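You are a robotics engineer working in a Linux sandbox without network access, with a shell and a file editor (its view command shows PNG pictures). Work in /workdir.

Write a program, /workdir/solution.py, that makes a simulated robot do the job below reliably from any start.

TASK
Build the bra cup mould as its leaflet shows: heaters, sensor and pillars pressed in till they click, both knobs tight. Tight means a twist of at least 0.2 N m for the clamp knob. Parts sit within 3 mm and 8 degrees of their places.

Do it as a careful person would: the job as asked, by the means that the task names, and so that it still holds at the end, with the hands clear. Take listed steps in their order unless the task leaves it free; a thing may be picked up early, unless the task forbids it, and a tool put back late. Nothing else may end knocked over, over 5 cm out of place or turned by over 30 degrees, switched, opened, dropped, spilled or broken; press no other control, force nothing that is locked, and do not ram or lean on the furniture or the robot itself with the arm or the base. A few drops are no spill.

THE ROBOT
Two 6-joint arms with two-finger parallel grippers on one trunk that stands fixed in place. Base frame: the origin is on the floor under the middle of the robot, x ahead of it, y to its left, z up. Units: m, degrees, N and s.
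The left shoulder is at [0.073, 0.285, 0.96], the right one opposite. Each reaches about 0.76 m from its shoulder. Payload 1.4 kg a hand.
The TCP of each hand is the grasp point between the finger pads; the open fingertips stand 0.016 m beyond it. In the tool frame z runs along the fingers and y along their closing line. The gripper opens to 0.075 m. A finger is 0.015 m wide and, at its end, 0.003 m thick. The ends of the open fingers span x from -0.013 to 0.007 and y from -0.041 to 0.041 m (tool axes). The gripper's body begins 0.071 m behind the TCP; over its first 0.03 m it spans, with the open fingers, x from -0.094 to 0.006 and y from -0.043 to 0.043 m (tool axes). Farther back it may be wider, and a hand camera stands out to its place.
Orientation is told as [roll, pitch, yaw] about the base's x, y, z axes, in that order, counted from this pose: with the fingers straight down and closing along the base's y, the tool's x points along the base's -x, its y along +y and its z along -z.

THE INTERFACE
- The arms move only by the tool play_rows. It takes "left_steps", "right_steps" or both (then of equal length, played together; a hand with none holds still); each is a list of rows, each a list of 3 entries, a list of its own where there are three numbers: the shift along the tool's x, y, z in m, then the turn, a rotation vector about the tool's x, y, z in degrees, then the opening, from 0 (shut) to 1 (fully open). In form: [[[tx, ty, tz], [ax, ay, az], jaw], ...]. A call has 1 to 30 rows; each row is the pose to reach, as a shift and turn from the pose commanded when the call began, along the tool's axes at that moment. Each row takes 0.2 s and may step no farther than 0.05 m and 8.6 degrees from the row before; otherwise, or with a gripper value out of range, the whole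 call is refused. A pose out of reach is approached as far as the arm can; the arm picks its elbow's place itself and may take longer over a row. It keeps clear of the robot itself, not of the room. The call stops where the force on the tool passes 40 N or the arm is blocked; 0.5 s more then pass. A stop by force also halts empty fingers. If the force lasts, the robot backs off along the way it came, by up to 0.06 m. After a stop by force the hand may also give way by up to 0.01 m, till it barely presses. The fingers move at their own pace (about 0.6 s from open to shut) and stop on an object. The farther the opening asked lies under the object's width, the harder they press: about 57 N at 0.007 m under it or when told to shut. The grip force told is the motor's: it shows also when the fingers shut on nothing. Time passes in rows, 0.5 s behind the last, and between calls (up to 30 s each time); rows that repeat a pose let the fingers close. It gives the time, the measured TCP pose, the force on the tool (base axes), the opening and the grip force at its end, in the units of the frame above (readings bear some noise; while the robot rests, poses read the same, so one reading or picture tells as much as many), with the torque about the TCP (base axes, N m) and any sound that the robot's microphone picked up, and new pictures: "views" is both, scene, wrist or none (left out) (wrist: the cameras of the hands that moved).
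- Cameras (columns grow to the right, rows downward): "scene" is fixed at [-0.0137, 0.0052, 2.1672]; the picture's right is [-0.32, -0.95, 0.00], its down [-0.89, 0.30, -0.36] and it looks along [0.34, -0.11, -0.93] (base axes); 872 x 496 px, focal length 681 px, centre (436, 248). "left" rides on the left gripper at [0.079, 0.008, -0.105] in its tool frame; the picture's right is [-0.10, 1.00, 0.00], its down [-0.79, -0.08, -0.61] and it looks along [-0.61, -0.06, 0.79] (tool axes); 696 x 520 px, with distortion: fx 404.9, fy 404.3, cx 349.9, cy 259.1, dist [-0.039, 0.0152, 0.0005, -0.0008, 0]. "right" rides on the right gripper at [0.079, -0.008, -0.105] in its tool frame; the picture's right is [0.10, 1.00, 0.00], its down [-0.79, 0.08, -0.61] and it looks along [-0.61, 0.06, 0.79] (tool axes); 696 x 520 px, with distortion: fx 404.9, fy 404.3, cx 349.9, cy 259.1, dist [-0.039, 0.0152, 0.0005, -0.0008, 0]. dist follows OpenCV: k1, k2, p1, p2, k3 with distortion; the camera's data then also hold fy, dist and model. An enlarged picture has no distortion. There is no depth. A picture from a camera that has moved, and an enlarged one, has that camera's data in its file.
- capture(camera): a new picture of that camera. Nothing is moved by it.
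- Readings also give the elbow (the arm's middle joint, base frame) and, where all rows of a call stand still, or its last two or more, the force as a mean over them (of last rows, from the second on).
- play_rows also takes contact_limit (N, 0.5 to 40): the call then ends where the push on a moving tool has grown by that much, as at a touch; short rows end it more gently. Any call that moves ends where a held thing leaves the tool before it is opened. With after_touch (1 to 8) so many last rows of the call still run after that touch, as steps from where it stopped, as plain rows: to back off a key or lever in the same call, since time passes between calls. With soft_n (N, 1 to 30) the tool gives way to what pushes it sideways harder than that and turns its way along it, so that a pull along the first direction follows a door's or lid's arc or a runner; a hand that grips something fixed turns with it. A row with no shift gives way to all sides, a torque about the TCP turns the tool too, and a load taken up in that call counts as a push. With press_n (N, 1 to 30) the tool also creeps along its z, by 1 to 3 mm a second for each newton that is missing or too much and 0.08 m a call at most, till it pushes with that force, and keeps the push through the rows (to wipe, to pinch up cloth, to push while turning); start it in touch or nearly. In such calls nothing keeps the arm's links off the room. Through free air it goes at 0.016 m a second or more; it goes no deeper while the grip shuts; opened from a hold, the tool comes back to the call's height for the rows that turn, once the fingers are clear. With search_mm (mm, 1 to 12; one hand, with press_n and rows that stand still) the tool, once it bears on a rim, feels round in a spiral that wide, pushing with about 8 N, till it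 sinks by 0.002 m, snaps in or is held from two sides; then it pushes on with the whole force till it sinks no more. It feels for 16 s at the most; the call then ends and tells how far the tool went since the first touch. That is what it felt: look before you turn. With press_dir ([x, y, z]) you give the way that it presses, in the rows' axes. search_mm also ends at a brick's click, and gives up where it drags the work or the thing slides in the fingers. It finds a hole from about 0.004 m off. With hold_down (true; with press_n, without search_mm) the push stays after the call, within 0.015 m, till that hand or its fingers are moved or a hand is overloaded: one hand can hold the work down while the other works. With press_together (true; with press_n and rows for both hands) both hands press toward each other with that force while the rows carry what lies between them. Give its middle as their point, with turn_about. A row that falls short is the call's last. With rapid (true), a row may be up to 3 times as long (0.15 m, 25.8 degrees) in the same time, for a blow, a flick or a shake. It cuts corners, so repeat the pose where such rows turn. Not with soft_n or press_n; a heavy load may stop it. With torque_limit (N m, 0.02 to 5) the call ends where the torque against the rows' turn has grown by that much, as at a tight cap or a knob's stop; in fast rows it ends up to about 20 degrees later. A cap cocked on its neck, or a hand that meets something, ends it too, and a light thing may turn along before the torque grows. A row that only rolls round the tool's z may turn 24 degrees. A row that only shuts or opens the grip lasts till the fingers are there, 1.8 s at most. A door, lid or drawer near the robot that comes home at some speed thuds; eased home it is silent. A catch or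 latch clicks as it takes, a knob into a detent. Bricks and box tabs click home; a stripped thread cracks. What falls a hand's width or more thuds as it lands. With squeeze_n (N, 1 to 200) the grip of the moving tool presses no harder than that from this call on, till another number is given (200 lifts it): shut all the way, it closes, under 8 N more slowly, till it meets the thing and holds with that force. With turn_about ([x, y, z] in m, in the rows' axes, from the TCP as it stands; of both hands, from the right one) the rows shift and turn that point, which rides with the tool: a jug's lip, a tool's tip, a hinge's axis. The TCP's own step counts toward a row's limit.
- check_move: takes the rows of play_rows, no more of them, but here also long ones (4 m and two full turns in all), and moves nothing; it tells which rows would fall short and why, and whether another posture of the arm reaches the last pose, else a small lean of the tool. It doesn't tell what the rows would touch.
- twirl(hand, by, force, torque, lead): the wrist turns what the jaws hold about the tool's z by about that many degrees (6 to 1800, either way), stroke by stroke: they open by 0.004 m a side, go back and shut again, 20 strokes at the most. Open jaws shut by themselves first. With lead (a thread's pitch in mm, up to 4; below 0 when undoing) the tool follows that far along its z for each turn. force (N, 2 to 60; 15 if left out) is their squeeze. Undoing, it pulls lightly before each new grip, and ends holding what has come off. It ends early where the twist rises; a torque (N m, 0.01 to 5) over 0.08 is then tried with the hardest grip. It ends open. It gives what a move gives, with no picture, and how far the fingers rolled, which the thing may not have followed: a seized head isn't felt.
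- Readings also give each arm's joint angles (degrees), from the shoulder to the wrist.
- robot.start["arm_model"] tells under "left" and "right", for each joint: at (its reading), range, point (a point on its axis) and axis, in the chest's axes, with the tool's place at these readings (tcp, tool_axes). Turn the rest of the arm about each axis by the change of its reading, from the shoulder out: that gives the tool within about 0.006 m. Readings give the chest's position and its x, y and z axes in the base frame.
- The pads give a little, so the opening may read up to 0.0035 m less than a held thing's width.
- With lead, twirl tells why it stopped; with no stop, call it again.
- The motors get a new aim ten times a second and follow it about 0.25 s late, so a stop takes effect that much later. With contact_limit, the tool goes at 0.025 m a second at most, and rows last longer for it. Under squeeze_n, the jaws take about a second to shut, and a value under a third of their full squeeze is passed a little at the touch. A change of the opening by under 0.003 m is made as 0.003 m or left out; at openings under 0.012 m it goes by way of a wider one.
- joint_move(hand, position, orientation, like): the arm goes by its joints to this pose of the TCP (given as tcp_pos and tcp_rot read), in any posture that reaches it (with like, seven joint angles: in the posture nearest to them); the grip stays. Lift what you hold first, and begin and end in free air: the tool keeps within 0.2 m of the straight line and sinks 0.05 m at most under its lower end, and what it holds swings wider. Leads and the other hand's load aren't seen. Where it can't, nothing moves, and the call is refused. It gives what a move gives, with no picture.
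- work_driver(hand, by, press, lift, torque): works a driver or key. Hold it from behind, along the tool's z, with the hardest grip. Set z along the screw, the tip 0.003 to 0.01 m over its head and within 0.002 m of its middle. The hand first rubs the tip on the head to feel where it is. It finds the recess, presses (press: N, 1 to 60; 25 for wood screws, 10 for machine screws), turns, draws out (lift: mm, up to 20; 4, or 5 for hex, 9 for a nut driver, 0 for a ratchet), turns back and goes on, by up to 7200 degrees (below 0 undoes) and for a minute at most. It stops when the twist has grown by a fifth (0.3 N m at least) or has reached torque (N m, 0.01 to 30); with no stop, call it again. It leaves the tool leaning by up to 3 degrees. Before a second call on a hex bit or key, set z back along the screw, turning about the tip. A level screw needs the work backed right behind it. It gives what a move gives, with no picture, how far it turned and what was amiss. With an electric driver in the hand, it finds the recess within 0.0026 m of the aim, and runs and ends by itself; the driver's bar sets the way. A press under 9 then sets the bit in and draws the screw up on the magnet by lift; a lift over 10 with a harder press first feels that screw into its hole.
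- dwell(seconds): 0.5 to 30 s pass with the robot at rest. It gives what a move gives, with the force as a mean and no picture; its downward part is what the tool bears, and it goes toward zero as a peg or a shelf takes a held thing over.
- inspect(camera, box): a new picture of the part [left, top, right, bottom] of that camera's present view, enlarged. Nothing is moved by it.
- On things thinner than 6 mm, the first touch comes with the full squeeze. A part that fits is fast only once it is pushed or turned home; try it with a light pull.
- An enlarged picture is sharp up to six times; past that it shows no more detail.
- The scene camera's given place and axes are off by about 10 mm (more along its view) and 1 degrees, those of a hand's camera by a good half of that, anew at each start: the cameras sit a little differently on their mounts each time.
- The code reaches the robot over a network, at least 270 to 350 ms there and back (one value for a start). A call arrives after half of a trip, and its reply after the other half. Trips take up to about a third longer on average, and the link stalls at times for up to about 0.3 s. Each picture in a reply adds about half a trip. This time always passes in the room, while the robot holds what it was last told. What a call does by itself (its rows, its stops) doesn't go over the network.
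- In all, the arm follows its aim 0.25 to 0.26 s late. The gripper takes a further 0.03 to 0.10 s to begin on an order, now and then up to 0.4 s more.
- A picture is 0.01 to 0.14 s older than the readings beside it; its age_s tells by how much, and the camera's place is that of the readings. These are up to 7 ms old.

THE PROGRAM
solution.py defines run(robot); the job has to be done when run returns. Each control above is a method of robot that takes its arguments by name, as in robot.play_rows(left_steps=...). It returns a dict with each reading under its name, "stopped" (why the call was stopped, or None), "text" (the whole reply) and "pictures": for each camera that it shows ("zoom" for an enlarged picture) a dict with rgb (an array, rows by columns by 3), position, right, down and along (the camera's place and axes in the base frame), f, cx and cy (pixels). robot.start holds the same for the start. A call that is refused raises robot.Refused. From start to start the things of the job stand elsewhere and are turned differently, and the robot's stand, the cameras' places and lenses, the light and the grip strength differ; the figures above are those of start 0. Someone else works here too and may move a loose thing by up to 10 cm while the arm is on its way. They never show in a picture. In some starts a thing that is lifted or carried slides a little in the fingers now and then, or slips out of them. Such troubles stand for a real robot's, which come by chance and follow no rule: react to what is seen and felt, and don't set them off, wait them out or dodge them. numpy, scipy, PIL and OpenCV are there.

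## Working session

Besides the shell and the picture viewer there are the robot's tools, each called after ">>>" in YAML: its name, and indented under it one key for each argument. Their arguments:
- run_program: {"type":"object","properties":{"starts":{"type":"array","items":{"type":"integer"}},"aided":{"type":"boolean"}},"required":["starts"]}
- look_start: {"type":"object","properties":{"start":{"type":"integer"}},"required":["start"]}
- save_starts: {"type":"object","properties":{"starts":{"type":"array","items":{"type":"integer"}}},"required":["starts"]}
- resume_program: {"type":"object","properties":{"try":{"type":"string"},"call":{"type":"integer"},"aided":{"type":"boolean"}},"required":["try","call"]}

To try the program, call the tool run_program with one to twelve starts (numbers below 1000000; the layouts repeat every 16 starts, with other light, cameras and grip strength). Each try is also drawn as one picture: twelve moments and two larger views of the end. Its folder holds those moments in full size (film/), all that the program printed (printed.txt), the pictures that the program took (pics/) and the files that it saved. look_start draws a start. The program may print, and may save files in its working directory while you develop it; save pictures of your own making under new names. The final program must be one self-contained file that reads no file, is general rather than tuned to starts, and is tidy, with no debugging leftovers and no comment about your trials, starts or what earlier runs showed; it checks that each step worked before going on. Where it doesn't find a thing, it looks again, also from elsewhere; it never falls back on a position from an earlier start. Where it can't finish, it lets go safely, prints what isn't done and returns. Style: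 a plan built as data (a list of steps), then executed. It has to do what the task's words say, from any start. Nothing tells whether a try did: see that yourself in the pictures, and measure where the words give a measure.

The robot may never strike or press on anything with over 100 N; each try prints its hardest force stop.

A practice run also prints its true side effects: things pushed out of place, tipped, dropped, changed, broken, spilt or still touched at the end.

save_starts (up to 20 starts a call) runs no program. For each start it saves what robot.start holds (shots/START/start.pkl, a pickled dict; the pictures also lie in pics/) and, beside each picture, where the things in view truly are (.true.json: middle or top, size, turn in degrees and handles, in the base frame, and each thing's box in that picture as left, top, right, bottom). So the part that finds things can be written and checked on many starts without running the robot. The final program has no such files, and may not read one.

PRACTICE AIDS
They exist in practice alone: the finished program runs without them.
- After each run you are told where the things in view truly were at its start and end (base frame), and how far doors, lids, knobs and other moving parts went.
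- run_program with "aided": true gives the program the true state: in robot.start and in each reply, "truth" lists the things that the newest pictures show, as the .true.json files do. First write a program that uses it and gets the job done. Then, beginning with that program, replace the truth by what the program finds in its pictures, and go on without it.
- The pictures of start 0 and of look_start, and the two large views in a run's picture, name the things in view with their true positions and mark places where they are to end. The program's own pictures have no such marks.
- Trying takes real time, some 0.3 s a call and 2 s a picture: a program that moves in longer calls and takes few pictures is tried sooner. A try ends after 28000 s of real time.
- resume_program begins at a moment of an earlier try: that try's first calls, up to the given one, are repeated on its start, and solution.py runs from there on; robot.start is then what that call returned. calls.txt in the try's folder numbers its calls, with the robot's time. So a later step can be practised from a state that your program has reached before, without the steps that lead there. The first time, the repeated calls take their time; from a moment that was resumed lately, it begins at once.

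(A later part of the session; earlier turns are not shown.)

```bash
cd /workdir; ls; ls dev dev/src; wc -l dev/src/*.py
```

```text
__pycache__
dev
pics
runs
shots
solution.py
start0
tmp
dev:
__pycache__
aims.py
aimv.py
build.py
calib.py
core.py
crop.py
data.py
det1.py
det2.py
det3.py
det3.sh
det4.py
devtail.py
dims.py
dry.py
ed.py
exp1.py
exp10.py
exp11.py
exp12.py
exp13.py
exp14.py
exp15.py
exp16.py
exp17.py
exp18.py
exp19.py
exp2.py
exp20.py
exp3.py
exp4.py
exp5.py
exp6.py
exp7.py
exp8.py
exp9.py
exp_survey.py
explib.py
feas.py
gone.py
held.py
heldev.py
hostfail.py
hov.py
kin.py
lab.py
layouts.py
lg.sh
mont.py
off.py
ov.py
pic.py
pk.py
pk2.py
sim.py
src
src_046
src_047
sum.py
top.py
tr.py
truth.py
v.py
vis0.py
vs.py
world.py
x.sh

dev/src:
00_head.py
10_geometry.py
20_picture.py
30_arm.py
40_models.py
45_finding.py
50_motion.py
60_bench.py
70_planning.py
80_handling.py
82_room.py
85_knobs.py
90_plan.py
    24 dev/src/00_head.py
   130 dev/src/10_geometry.py
   328 dev/src/20_picture.py
   272 dev/src/30_arm.py
   192 dev/src/40_models.py
   172 dev/src/45_finding.py
   143 dev/src/50_motion.py
   406 dev/src/60_bench.py
   195 dev/src/70_planning.py
   350 dev/src/80_handling.py
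   116 dev/src/82_room.py
    74 dev/src/85_knobs.py
   151 dev/src/90_plan.py
  2553 total
```

```bash
cd /workdir; cat dev/src/80_handling.py
```

```text
# ------------------------------------------------------------------ taking and putting

PECKS = np.array([(0, 0)] * 4 + [(radius * np.cos(2.4 * k), radius * np.sin(2.4 * k))
                                 for k, radius in enumerate(np.linspace(0.6, 2.8, 16))]) * MM


def approach(bench, leg):
    """Look, and plan anew where needed, till a hand stands right before the thing; give the leg."""
    thing, pictures = leg.thing, []
    for _ in range(5):
        arm, tool = leg.arm, thing.pose @ leg.spin @ leg.grasp.pose
        before = arm.reach(tool @ BACK)
        if pictures:
            bench.travel(arm, [before], leg.grasp.opening)
            pictures.append(bench.look(arm))
        else:
            pictures.append(bench.view(arm, thing, 0.17 + thing.kind.size, like=before))
        if not bench.recheck(thing, pictures):
            thing.lost = True
            raise Trouble(f"the {thing.kind.name} is not where it was")
        tools = thing.pose @ thing.kind.spins @ leg.grasp.pose
        changes = np.linalg.norm(difference(tools, tool) * np.repeat([1, 0.03], 3), axis=1)
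        nearest = changes.argmin()
        if changes[nearest] > 6 * MM or not np.isfinite(room_costs(bench, arm, thing, leg.grasp, tools[nearest, None], 0.0, 0.0)[0]):
            leg = plan_carry(bench, [thing], leg.goals)
            if leg is None:
                raise Trouble(f"no grasp takes the {thing.kind.name} to its place")
        else:
            leg.spin = thing.kind.spins[nearest]
            if len(pictures) > 1:
                return leg
    raise Trouble(f"the {thing.kind.name} does not show plainly")


def seize(leg):
    """Close the fingers on a thing that lies before the hand."""
    thing, arm, grasp = leg.thing, leg.arm, leg.grasp
    tool = thing.pose @ leg.spin @ grasp.pose
    near_table = lowest(arm, arm.solve(tool), hand_balls(arm, grasp.opening)) < TABLE + 3 * MM
    arm.settle(tool @ shift(z=-0.025), 2.5 * MM)
    arm.line(raised(tool, -0.5 * MM * near_table), 0.006, learn=not near_table)
    if arm.miss(tool) > 2 * MM:
        arm.line(raised(tool, -0.5 * MM * near_table), learn=False)
    off = difference(inverse(arm.tool) @ tool @ inverse(grasp.pose), inverse(grasp.pose))
    log("seize", thing.kind.name, arm.side, "miss", mm(difference(inverse(tool) @ arm.tool, np.eye(4))), "tilt", round(np.arccos(-tool[2, 2]) / DEG))  # dev
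    arm.grasp = grasp
    if arm.miss(tool) > 7 * MM:
        thing.lost = True
        raise Trouble(f"the hand does not get to the {thing.kind.name}")
    width = arm.grip(0, squeeze_n=thing.kind.squeeze if grasp.firm else 15)
    if abs(width - grasp.width + 1 * MM) > 3.5 * MM if grasp.firm else width < 4 * MM:
        thing.lost = True
        raise Trouble(f"the fingers missed the {thing.kind.name}")
    arm.held, arm.grasp = thing, replace(grasp, pose=inverse(moved(inverse(grasp.pose), off * [1, 0, 1, 0, 1, 0])), width=width)


def holds(arm):
    return arm.held is not None and arm.width > 0.45 * min(arm.grasp.width, 16 * MM)


def check_hold(arm):
    if not holds(arm):
        raise Trouble(f"the {arm.held.kind.name} has slipped out")


def held_pose(arm):
    return arm.tool @ inverse(arm.grasp.pose)


def held_solids(arm):
    return arm.held.kind.shape.solids.at(held_pose(arm)) if arm.held else Solids()


def lift(bench, arm):
    """Raise the seized thing till it is free; one that sticks is let go again."""
    thing, host, arm.loaded = arm.held, arm.held.host, True
    arm.origin = Place(inverse(host.pose) @ thing.pose, sunk_depth(thing) - 2 * MM, host) if host else Place(thing.pose)
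    goal = raised(arm.tool, sunk_depth(thing) + HOVER)
    for _ in range(4):
        arm.line(goal, 0.006)
        check_hold(arm)
        if goal[2, 3] - arm.tool[2, 3] < 0.6 * HOVER:
            thing.host, thing.placed = None, False
            return
    thing.placed = host is bench.mould
    release(arm, arm.origin)
    raise Trouble(f"the {thing.kind.name} does not come free")


def sight_held(arm, pictures, others):
    """Correct the held thing's pose in the hand by a picture of the hand's camera and, if there is one, another from aside."""
    kind, tool, start = arm.held.kind, arm.tool, held_pose(arm)
    (own, *aside), shape = kind.looks(pictures, tool[:3, 3])
    aside = [picture for picture in aside if len(shape.trace(picture, start, others)[0]) > 15]
    pads = tool @ shift(z=8 * MM) @ rot("y", -34 * DEG)
    slack = ([3, 2, 3], [3, 3, 3]) if not kind.small else ([2, 1, 2], [1, 3, 1]) if aside else ([2, 0.7, 0.5], [0.5, 1, 0.5])
    leans, depths, rolls = np.arange(-30, 31, 5 if kind is DIE else 3), np.arange(-10, 11, 2), np.arange(-18, 19, 6) if kind is DIE else [0]
    end_on = kind.small and abs(start[:3, 2] @ pads[:3, 2]) > 0.85
    if (end_on or kind is SPRING) and not aside:
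        # A coil, or a part seen from its end, shows neither its lean nor its depth.
        slack, leans, depths = ([2, 0.7, 0.05], [0.05] * 3), [0], [0]
    if end_on and kind is not SPRING:
        own.cover(box((-0.03, 0), (-0.03, 0.03), (-0.022, -0.02)).at(pose(start[:3, 3] + kind.length * start[:3, 2], pads[:3, :3])))

    def fitted(T, seen_in):
        twists = freedom(*slack, pads[:3, :3])
        twists[:3, 3:] = np.cross(twists[3:, 3:].T, T[:3, 3] - pads[:3, 3]).T
        return fit_outline(seen_in, shape, T, twists, (3 if kind.small else 6) * MM, others)

    fit = fitted(start, [own, *aside])
    if aside or fit.support < 0.65:
        x, y, z = np.multiply(grid(rolls, leans, rolls), DEG)
        poses = pads @ rot("x", x) @ rot("y", y) @ rot("z", z) @ inverse(pads) @ start
        offsets = np.stack(grid(np.arange(-8, 9, 2), [0], depths), 1) * MM @ pads[:3, :3].T
        rival = max((fitted(T, [own, *aside]) for _, T in search_outline([own, *aside], shape, poses, offsets, 2 * MM, 5)),
                    key=lambda fit: fit.merit)
        if rival.merit > (1.05 if aside else 1.5) * fit.merit and rival.support > (0.4 if aside else 0.6):
            fit = rival
    log("held", kind.name, round(fit.support, 2), fit.count, mm(difference(inverse(tool) @ fit.pose, inverse(arm.grasp.pose))), "aside", len(aside), "endon", int(end_on))  # dev
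    if fit.support > 0.4:
        arm.grasp = replace(arm.grasp, pose=inverse(fit.pose) @ tool)


def lookout(bench, arm, place):
    """A posture over a place; a pin is held a little aside there, so that it does not hide its hole."""
    over = place.tool(arm.grasp, place.depth + HOVER)
    if place.host and arm.held.kind in SNAPS:
        q = arm.solve(over @ shift(y=np.array([-0.014, 0.014])))
        q = q[arm.room(q) > DEG]
        gaps = clearance(arm, q, bench.obstacles(arm), laden_balls(arm, arm.width))
        if np.any(gaps > 5 * MM):
            return q[gaps.argmax()]
    return arm.reach(over)


def take_aim(bench, arm, place):
    """Look at the held thing and at its seat."""
    check_hold(arm)
    note_aim(bench, arm, place)  # dev
    host, pictures = place.host, [bench.look(arm)]
    if host:
        shows = bench.place_host(host, pictures[0], held_solids(arm))
        pictures += bench.watch(arm, host, raised(place.pose, place.depth + 0.015)[:3, 3])
        if not shows and len(pictures) == 1:
            host.lost = True
            raise Trouble(f"the {host.kind.name} is not where it was")
    sight_held(arm, pictures, bench.solids())


def suit(bench, arm, place):
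    """A place spun to suit the hand. Where that can't hold the thing upright there, a little lean is overlooked."""
    kind, grasp = arm.held.kind, arm.grasp
    for lean in np.array([0, 0.5, -0.5, 1, -1]) * kind.lean * DEG:
        held = moved(np.eye(4), np.r_[0, 0, 0, lean * grasp.pose[:3, 1]]) @ grasp.pose
        costs = room_costs(bench, arm, arm.held, grasp, place.pose @ kind.spins @ held, place.depth, 0.0)
        costs[0] -= 1.5
        if np.isfinite(costs.min()):
            log("suit", lean / DEG, costs.argmin()) if lean or costs.argmin() else None  # dev
            arm.grasp = replace(grasp, pose=held)
            return place.spun(kind.spins[costs.argmin()])
    raise Trouble(f"the {kind.name} can not be brought to its place as it is held")


def bring(bench, arm, place):
    """Carry the held thing to just over a place; give that place, spun to suit the hand."""
    place = suit(bench, arm, place)
    for _ in range(4):
        bench.travel(arm, [lookout(bench, arm, place)])
        if arm.grasp.firm:
            take_aim(bench, arm, place)
        place = suit(bench, arm, place)
        if arm.miss(place.tool(arm.grasp, place.depth + HOVER)) < 22 * MM:
            return place
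    raise Trouble(f"the {arm.held.kind.name} does not stay still in the hand")


def height_over(arm, place):
    """How far the held thing still is over its place."""
    return held_pose(arm)[2, 3] - place.pose[2, 3]


def rise(arm, height):
    """Poses that take the tool straight up to a height."""
    way = max(height - arm.tool[2, 3], 0.0)
    return list(between(arm.tool, raised(arm.tool, way), int(way / (5 * MM)) + 1))


def peck(arm, aim, force):
    """Lift the tool off, take it over an aim and dip it a little below that."""
    poses = rise(arm, aim[2, 3] + 8 * MM) + [raised(aim, height * MM) for height in (8, 8, 7, 3, 0, -3, -4)]
    arm.push(poses, np.r_[np.zeros(len(poses) - 2), force / 3, force])


def insert(bench, arm, place):
    """Peck with the held thing round its seat till it goes in, and now and then take aim anew; give the place."""
    drift, rims = np.zeros(3), []
    for count, offset in enumerate(np.c_[PECKS, np.zeros(len(PECKS))]):
        if count in (4, 9, 15):
            arm.push(rise(arm, place.tool(arm.grasp, place.depth + HOVER)[2, 3]), 0)
            place, rims = bring(bench, arm, place), []
        mouth = raised(place.pose, place.depth + np.clip(np.percentile(rims or [0], 70), -3 * MM, 3 * MM))
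        aim = shift(*offset - drift) @ mouth @ arm.grasp.pose
        if not rims:
            arm.line(raised(aim, 15 * MM))
            arm.line(raised(aim, 8 * MM))
        peck(arm, aim, 3)
        if held_pose(arm)[2, 3] < mouth[2, 3] - 2 * MM:
            log("peck", count, ((held_pose(arm) - mouth)[:3, 3] / MM).round(1), "drift", (drift / MM).round(1))  # dev
            arm.push([raised(aim, -depth * MM) for depth in (7, 10, 10)], [4, 7, 8])
        check_hold(arm)
        off = (held_pose(arm) - mouth)[:3, 3]
        log("peck", count, (off / MM).round(1), "drift", (drift / MM).round(1))  # dev
        if "snap" in arm.heard or off[2] < -min(0.55 * place.depth, 4.3 * MM) and lower(arm, place) < 0.45 * place.depth + 2 * MM:
            return place
        rims.append(height_over(arm, place) - place.depth)
        drift = np.clip(drift + (off - offset) * [1, 1, 0] / min(count + 3, 6), -4 * MM, 4 * MM)
    raise Trouble(f"the {arm.held.kind.name} does not find its seat")


def lower(arm, place):
    """Take the held thing straight down into its seat and lean on it there; tell how far over its place it ends."""
    height = max(height_over(arm, place), 0.0) + 1.5 * MM
    poses = between(arm.tool, raised(arm.tool, -height), int(height / (4 * MM)) + 1)
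    arm.push(np.r_[poses, poses[-1:]], 4)
    log("lowered", round(height_over(arm, place) / MM, 1))  # dev
    return height_over(arm, place)


def lay(arm, place):
    """Take the held thing down to the table without leaning on it, for that would set it rolling."""
    arm.line(place.tool(arm.grasp, 8 * MM))
    for _ in range(3):
        arm.line(raised(arm.tool, 0.5 * MM - height_over(arm, place)), 0.004, learn=False)
        if height_over(arm, place) < 2.5 * MM:
            break
    return place


def press(arm, forces):
    """Push down in ever harder pulses till something clicks or the tool slips off; tell whether it clicked."""
    start = arm.tool
    for force in forces:
        if "snap" not in arm.heard and arm.miss(start) < 12 * MM:
            pulse = np.r_[np.linspace(7, force, 4), force, np.linspace(force, 4, 4)]
            arm.push([arm.tool] * len(pulse), pulse)
            log("press", force, arm.heard, arm.reply["stopped"], ((arm.tool - start)[:3, 3] / MM).round(1))  # dev
    return "snap" in arm.heard


def release(arm, place):
    """Leave the held thing at a place: open the fingers and draw the hand back."""
    arm.relax()
    arm.held.pose, arm.held.host = place.pose, place.host
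    arm.held = None
    arm.line(arm.tool @ BACK, 0.008, opening=arm.grasp.opening, squeeze_n=200)


def withdraw(bench, arm):
    """Open a hand that is close to something, and draw it back the freest way."""
    if bench.folded(arm):
        return
    opening = max(arm.grasp.opening if arm.grasp else 0.0, arm.opening)
    balls, solids = hand_balls(arm, opening), bench.obstacles(arm)
    arm.relax()
    if clearance(arm, arm.joints[None], solids, balls)[0] < 0.015 or lowest(arm, arm.joints, balls) < TABLE + 0.03:
        arm.grip(opening, squeeze_n=200)
        q = arm.solve(np.array([arm.tool @ BACK, raised(arm.tool, 0.05), raised(arm.tool @ shift(z=-0.02), 0.02)]))
        q = q[arm.room(q) > 0]
        if len(q):
            arm.line(arm.base @ forward(q[np.minimum(clearance(arm, q, solids, balls), 0.008).argmax()]), 0.008)


def put(bench, arm, place, for_good=False):
    """Bring the held thing to a place and leave it there; a pin that is to stay is pressed in."""
    thing = arm.held
    place = bring(bench, arm, place)
    arm.heard = ""
    try:
        place = insert(bench, arm, place) if place.host else lay(arm, place)
    except Trouble:
        if "snap" not in arm.heard:
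            arm.push(rise(arm, place.tool(arm.grasp, place.depth + HOVER)[2, 3]), 0)
            raise
    if place.host is bench.mould:
        thing.done = thing.kind in SNAPS and press(arm, (18, 24, 28) * for_good)
        thing.placed = for_good or thing.done
    log("put", thing.kind.name, "height", round(height_over(arm, place) / MM, 1), "heard", arm.heard)  # dev
    release(arm, place)


def carry(bench, leg):
    """Do a first leg, or a better one once the thing shows plainly; tell whether it ended at a goal."""
    leg = approach(bench, leg)
    seize(leg)
    lift(bench, leg.arm)
    put(bench, leg.arm, leg.place, leg.last)
    return leg.last or leg.thing.done


def set_down(bench, arm):
    """Put the held thing down somewhere safe: as it rests, or else just as it is held."""
    thing = arm.held
    sight_held(arm, [bench.look(arm)], bench.solids())
    places = free_places(bench, thing) + [arm.origin] * (arm.origin.host is not bench.mould)
    resting = len(places)
    turned = pose([0, 0, 0], held_pose(arm)[:3, :3])
    drop = -apply(turned @ arm.grasp.pose, laden_balls(arm, arm.grasp.opening)[:, :3])[:, 2].min() + 4 * MM
    spots = np.unique([(place.pose @ shift(z=thing.kind.middle))[:2, 3].round(3) for place in places if not place.host], axis=0)
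    places += [Place(shift(*spot, TABLE + drop) @ rot("z", heading * DEG) @ turned, cost=6.0)
               for spot in spots for heading in range(0, 360, 30)]
    tools = np.array([place.pose @ thing.kind.spins @ arm.grasp.pose for place in places])
    costs = reach_costs(arm, tools, np.array([[place.depth] for place in places])).min(1) + [place.cost for place in places]
    for k in np.argsort(costs + bench.chance.uniform(0, 1, len(costs)))[:np.isfinite(costs).sum()]:
        if np.isfinite(room_costs(bench, arm, thing, arm.grasp, tools[k], places[k].depth).min()):
            put(bench, arm, places[k])
            thing.lost = k >= resting
            return
    raise Trouble(f"there is no room to put the {thing.kind.name} down")


def press_home(bench, thing):
    """Press a pin that stands in its hole with the shut fingertips; tell whether it clicked."""
    top = thing.pose @ shift(z=thing.kind.length)
    options = []
    for arm, lean in itertools.product(bench.arms, range(-30, 51, 10)):
        tips = Grasp(tool_axes(0, lean * DEG) @ shift(-1.5 * MM - 5 * MM * np.sign(lean), 0, -16 * MM), 0.0, 0.0)
        tools = top @ thing.kind.spins @ tips.pose
        costs = room_costs(bench, arm, thing, tips, tools, 5 * MM) + bench.chance.uniform(0, 0.3)
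        options.append((costs.min(), arm, tools[costs.argmin()]))
    cost, arm, tool = min(options, key=lambda option: option[0])
    if not np.isfinite(cost):
        raise Trouble(f"no hand gets at the {thing.kind.name} to press it")
    tool = inverse(thing.pose) @ tool
    bench.travel(arm, [arm.reach(raised(thing.pose @ tool, 27 * MM))], 0.0)
    bench.place_host(bench.mould, bench.look(arm))
    tool, drift, arm.heard = thing.pose @ tool, np.zeros(3), ""
    arm.line(raised(tool, 14 * MM))
    for _ in range(6):
        peck(arm, shift(*-drift) @ raised(tool, 3 * MM), 0)
        off = (arm.tool - tool)[:3, 3]
        log("touch", (off / MM).round(1))  # dev
        if np.linalg.norm(off[:2]) < 2 * MM:
            press(arm, (16, 24, 30, 36))
            break
        drift += 0.4 * off * [1, 1, 0]
    log("pressed", thing.kind.name, arm.heard, mm(difference(arm.tool, tool)))  # dev
    thing.done = "snap" in arm.heard
    arm.relax()
    arm.line(raised(tool, 27 * MM))
    return thing.done
```

```bash
cd /workdir; cat tmp/t7.py; cat dev/heldev.py
```

```text
import sys; sys.path[:0]=['/workdir/dev']
from heldev import *
import heldev
firsts=[];last=None
for d in D:
    s,n,B=d[:3]
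    if not(last and last[0]==s and n-last[1]<16 and last[2]==B.aim[0].held.kind.name): firsts.append(d)
    last=(s,n,B.aim[0].held.kind.name)
heldev.D[:]=[d for d in firsts if d[:2]!=(5,129)]
def make(lean=1.0,play=0.5,gain=1.3,slide=None,shifts=(2,0.7,2),ends=(1,44),k=.015):
  solution.SPRING_SHADOW=replace(turned([(9.8, ends[0]), (9.8, ends[1])], [(9.8, ends[0], 0), (9.8, ends[1], 0)]), shadow=True)
  def sight_held(arm, pictures, others):
    if slide:
        pads = shift(z=8 * MM); arm.grasp=replace(arm.grasp,pose=inverse(pads@shift(slide[1]*MM,0,slide[2]*MM)@rot('y',slide[0]*DEG)@inverse(pads)@inverse(arm.grasp.pose)))
    kind, tool, start = arm.held.kind, arm.tool, held_pose(arm)
    (own, *aside), shape = kind.looks(pictures, tool[:3, 3])
    aside = [picture for picture in aside if len(shape.trace(picture, start, others)[0]) > 15]
    pads = tool @ shift(z=8 * MM) @ rot("y", -34 * DEG)
    slack = ([3, 2, 3], [3, 3, 3]) if not kind.small else (shifts, [0.5, lean, 0.5]) if aside else ([2, 0.7, 0.5], [0.5, 1, 0.5])
    leans, depths, rolls = np.arange(-30, 31, 5 if kind is DIE else 3), np.arange(-10, 11, 2), np.arange(-18, 19, 6) if kind is DIE else [0]
    end_on = kind.small and abs(start[:3, 2] @ pads[:3, 2]) > 0.85
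    if (end_on or kind is SPRING) and not aside:
        slack, leans, depths = ([2, 0.7, 0.05], [0.05] * 3), [0], [0]
    if end_on and kind is not SPRING:
        own.cover(box((-0.03, 0), (-0.03, 0.03), (-0.022, -0.02)).at(pose(start[:3, 3] + kind.length * start[:3, 2], pads[:3, :3])))
    plays=[play*MM*bool(aside)]+[play*MM+k*(start[2,3]-PLATE_TOP)]*len(aside)
    def fitted(T):
        twists = freedom(*slack, pads[:3, :3])
        twists[:3, 3:] = np.cross(twists[3:, 3:].T, T[:3, 3] - pads[:3, 3]).T
        return fit_outline([own,*aside], shape, T, twists, (3 if kind.small else 6) * MM, others, plays)
    def sought(leans,rolls,count):
        x, y, z = np.multiply(grid(rolls, leans, rolls), DEG)
        poses = pads @ rot("x", x) @ rot("y", y) @ rot("z", z) @ inverse(pads) @ start
        offsets = np.stack(grid(np.arange(-8, 9, 2), [0], depths), 1) * MM @ pads[:3, :3].T
        return max((fitted(T) for _, T in search_outline([own, *aside], shape, poses, offsets, 2 * MM, count)), key=lambda fit: fit.merit)
    fit = fitted(start)
    if aside:
        rival=sought([0],[0],1)
        if rival.merit>1.1*fit.merit: fit=rival
    if aside or fit.support < 0.65:
        rival = sought(leans,rolls,5)
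        if rival.merit > (1.05 if not kind.small else gain if aside else 1.5) * fit.merit and rival.support > (0.4 if aside else 0.6):
            fit = rival
    solution.log("held", kind.name, round(fit.support, 2), fit.count, 0, "aside", len(aside), "endon", int(end_on))  # dev
    if fit.support > 0.4:
        arm.grasp = replace(arm.grasp, pose=inverse(fit.pose) @ tool)
  return sight_held
if __name__=='__main__':
  K=sys.argv[1].split(',')
  for a in sys.argv[2:]:
    print('--',a); evaluate(eval(f'make({a})'),K,True,1.8 if 'slide' not in a else 3)
"""evaluate sight_held on cached aims"""
import sys; sys.path[:0]=['/workdir/dev']
from aims import *
D=undump('/workdir/tmp/aims.pkl')
def evaluate(fn,kinds,verbose=False,limit=1.8):
    res={}
    for s,n,B,ps,(tc,tilt) in D:
        arm,place=B.aim; kind=arm.held.kind
        if kind.name not in kinds: continue
        if not hasattr(B,'g0'): B.g0=copy.deepcopy(arm.grasp)
        arm.grasp=B.g0
        # the grasp as it was seized (upright in the hand) is not known for re-aims: keep as stored
        pics=[Picture(cv2.imdecode(j,1),f,c,pl,t).cover(sc) for j,f,c,pl,sc,t in ps]
        logs=[]; solution.log=lambda *a: logs.append(a)
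        fn(arm,pics,B.solids())
        est=inverse(B.mould.pose)@held_pose(arm); c=(est@shift(z=kind.length/2))[:3,3]; et=np.arccos(est[2,2])/DEG
        e=((est[:3,3] if tilt<=1 else c)-tc)[:2]/MM
        h=[l for l in logs if l[0]=='held'][0]
        res.setdefault(kind.name,[]).append((s,n,e,(c-tc)[2]/MM,et,tilt,h[2],h[6]))
    for k,v in res.items():
        up=[x for x in v if x[5]<=1]; E=np.array([np.linalg.norm(x[2]) for x in up]); A=np.array([np.linalg.norm(x[2]) for x in v])
        print(f'{k} n{len(v)} upright{len(up)} tip rms{np.sqrt(np.mean(E**2)) if len(E) else 0:.2f} all {np.sqrt(np.mean(A**2)):.2f} mean{np.mean([x[2] for x in v],0).round(1)} z{np.mean([x[3] for x in v]):.1f}+-{np.std([x[3] for x in v]):.1f} tilt err {np.sqrt(np.mean([(x[4]-x[5])**2 for x in v])):.1f} sup {np.mean([x[6] for x in v]):.2f}',
              ' '.join(f'{x[0]}:{x[1]}{"" if x[7] else "*"}({x[2][0]:.1f},{x[2][1]:.1f};{x[4]:.0f}/{x[5]})' for x in v if verbose and (np.linalg.norm(x[2])>limit or abs(x[4]-x[5])>3.5)),flush=True)
if __name__=='__main__': evaluate(sight_held,sys.argv[1:],True)
```

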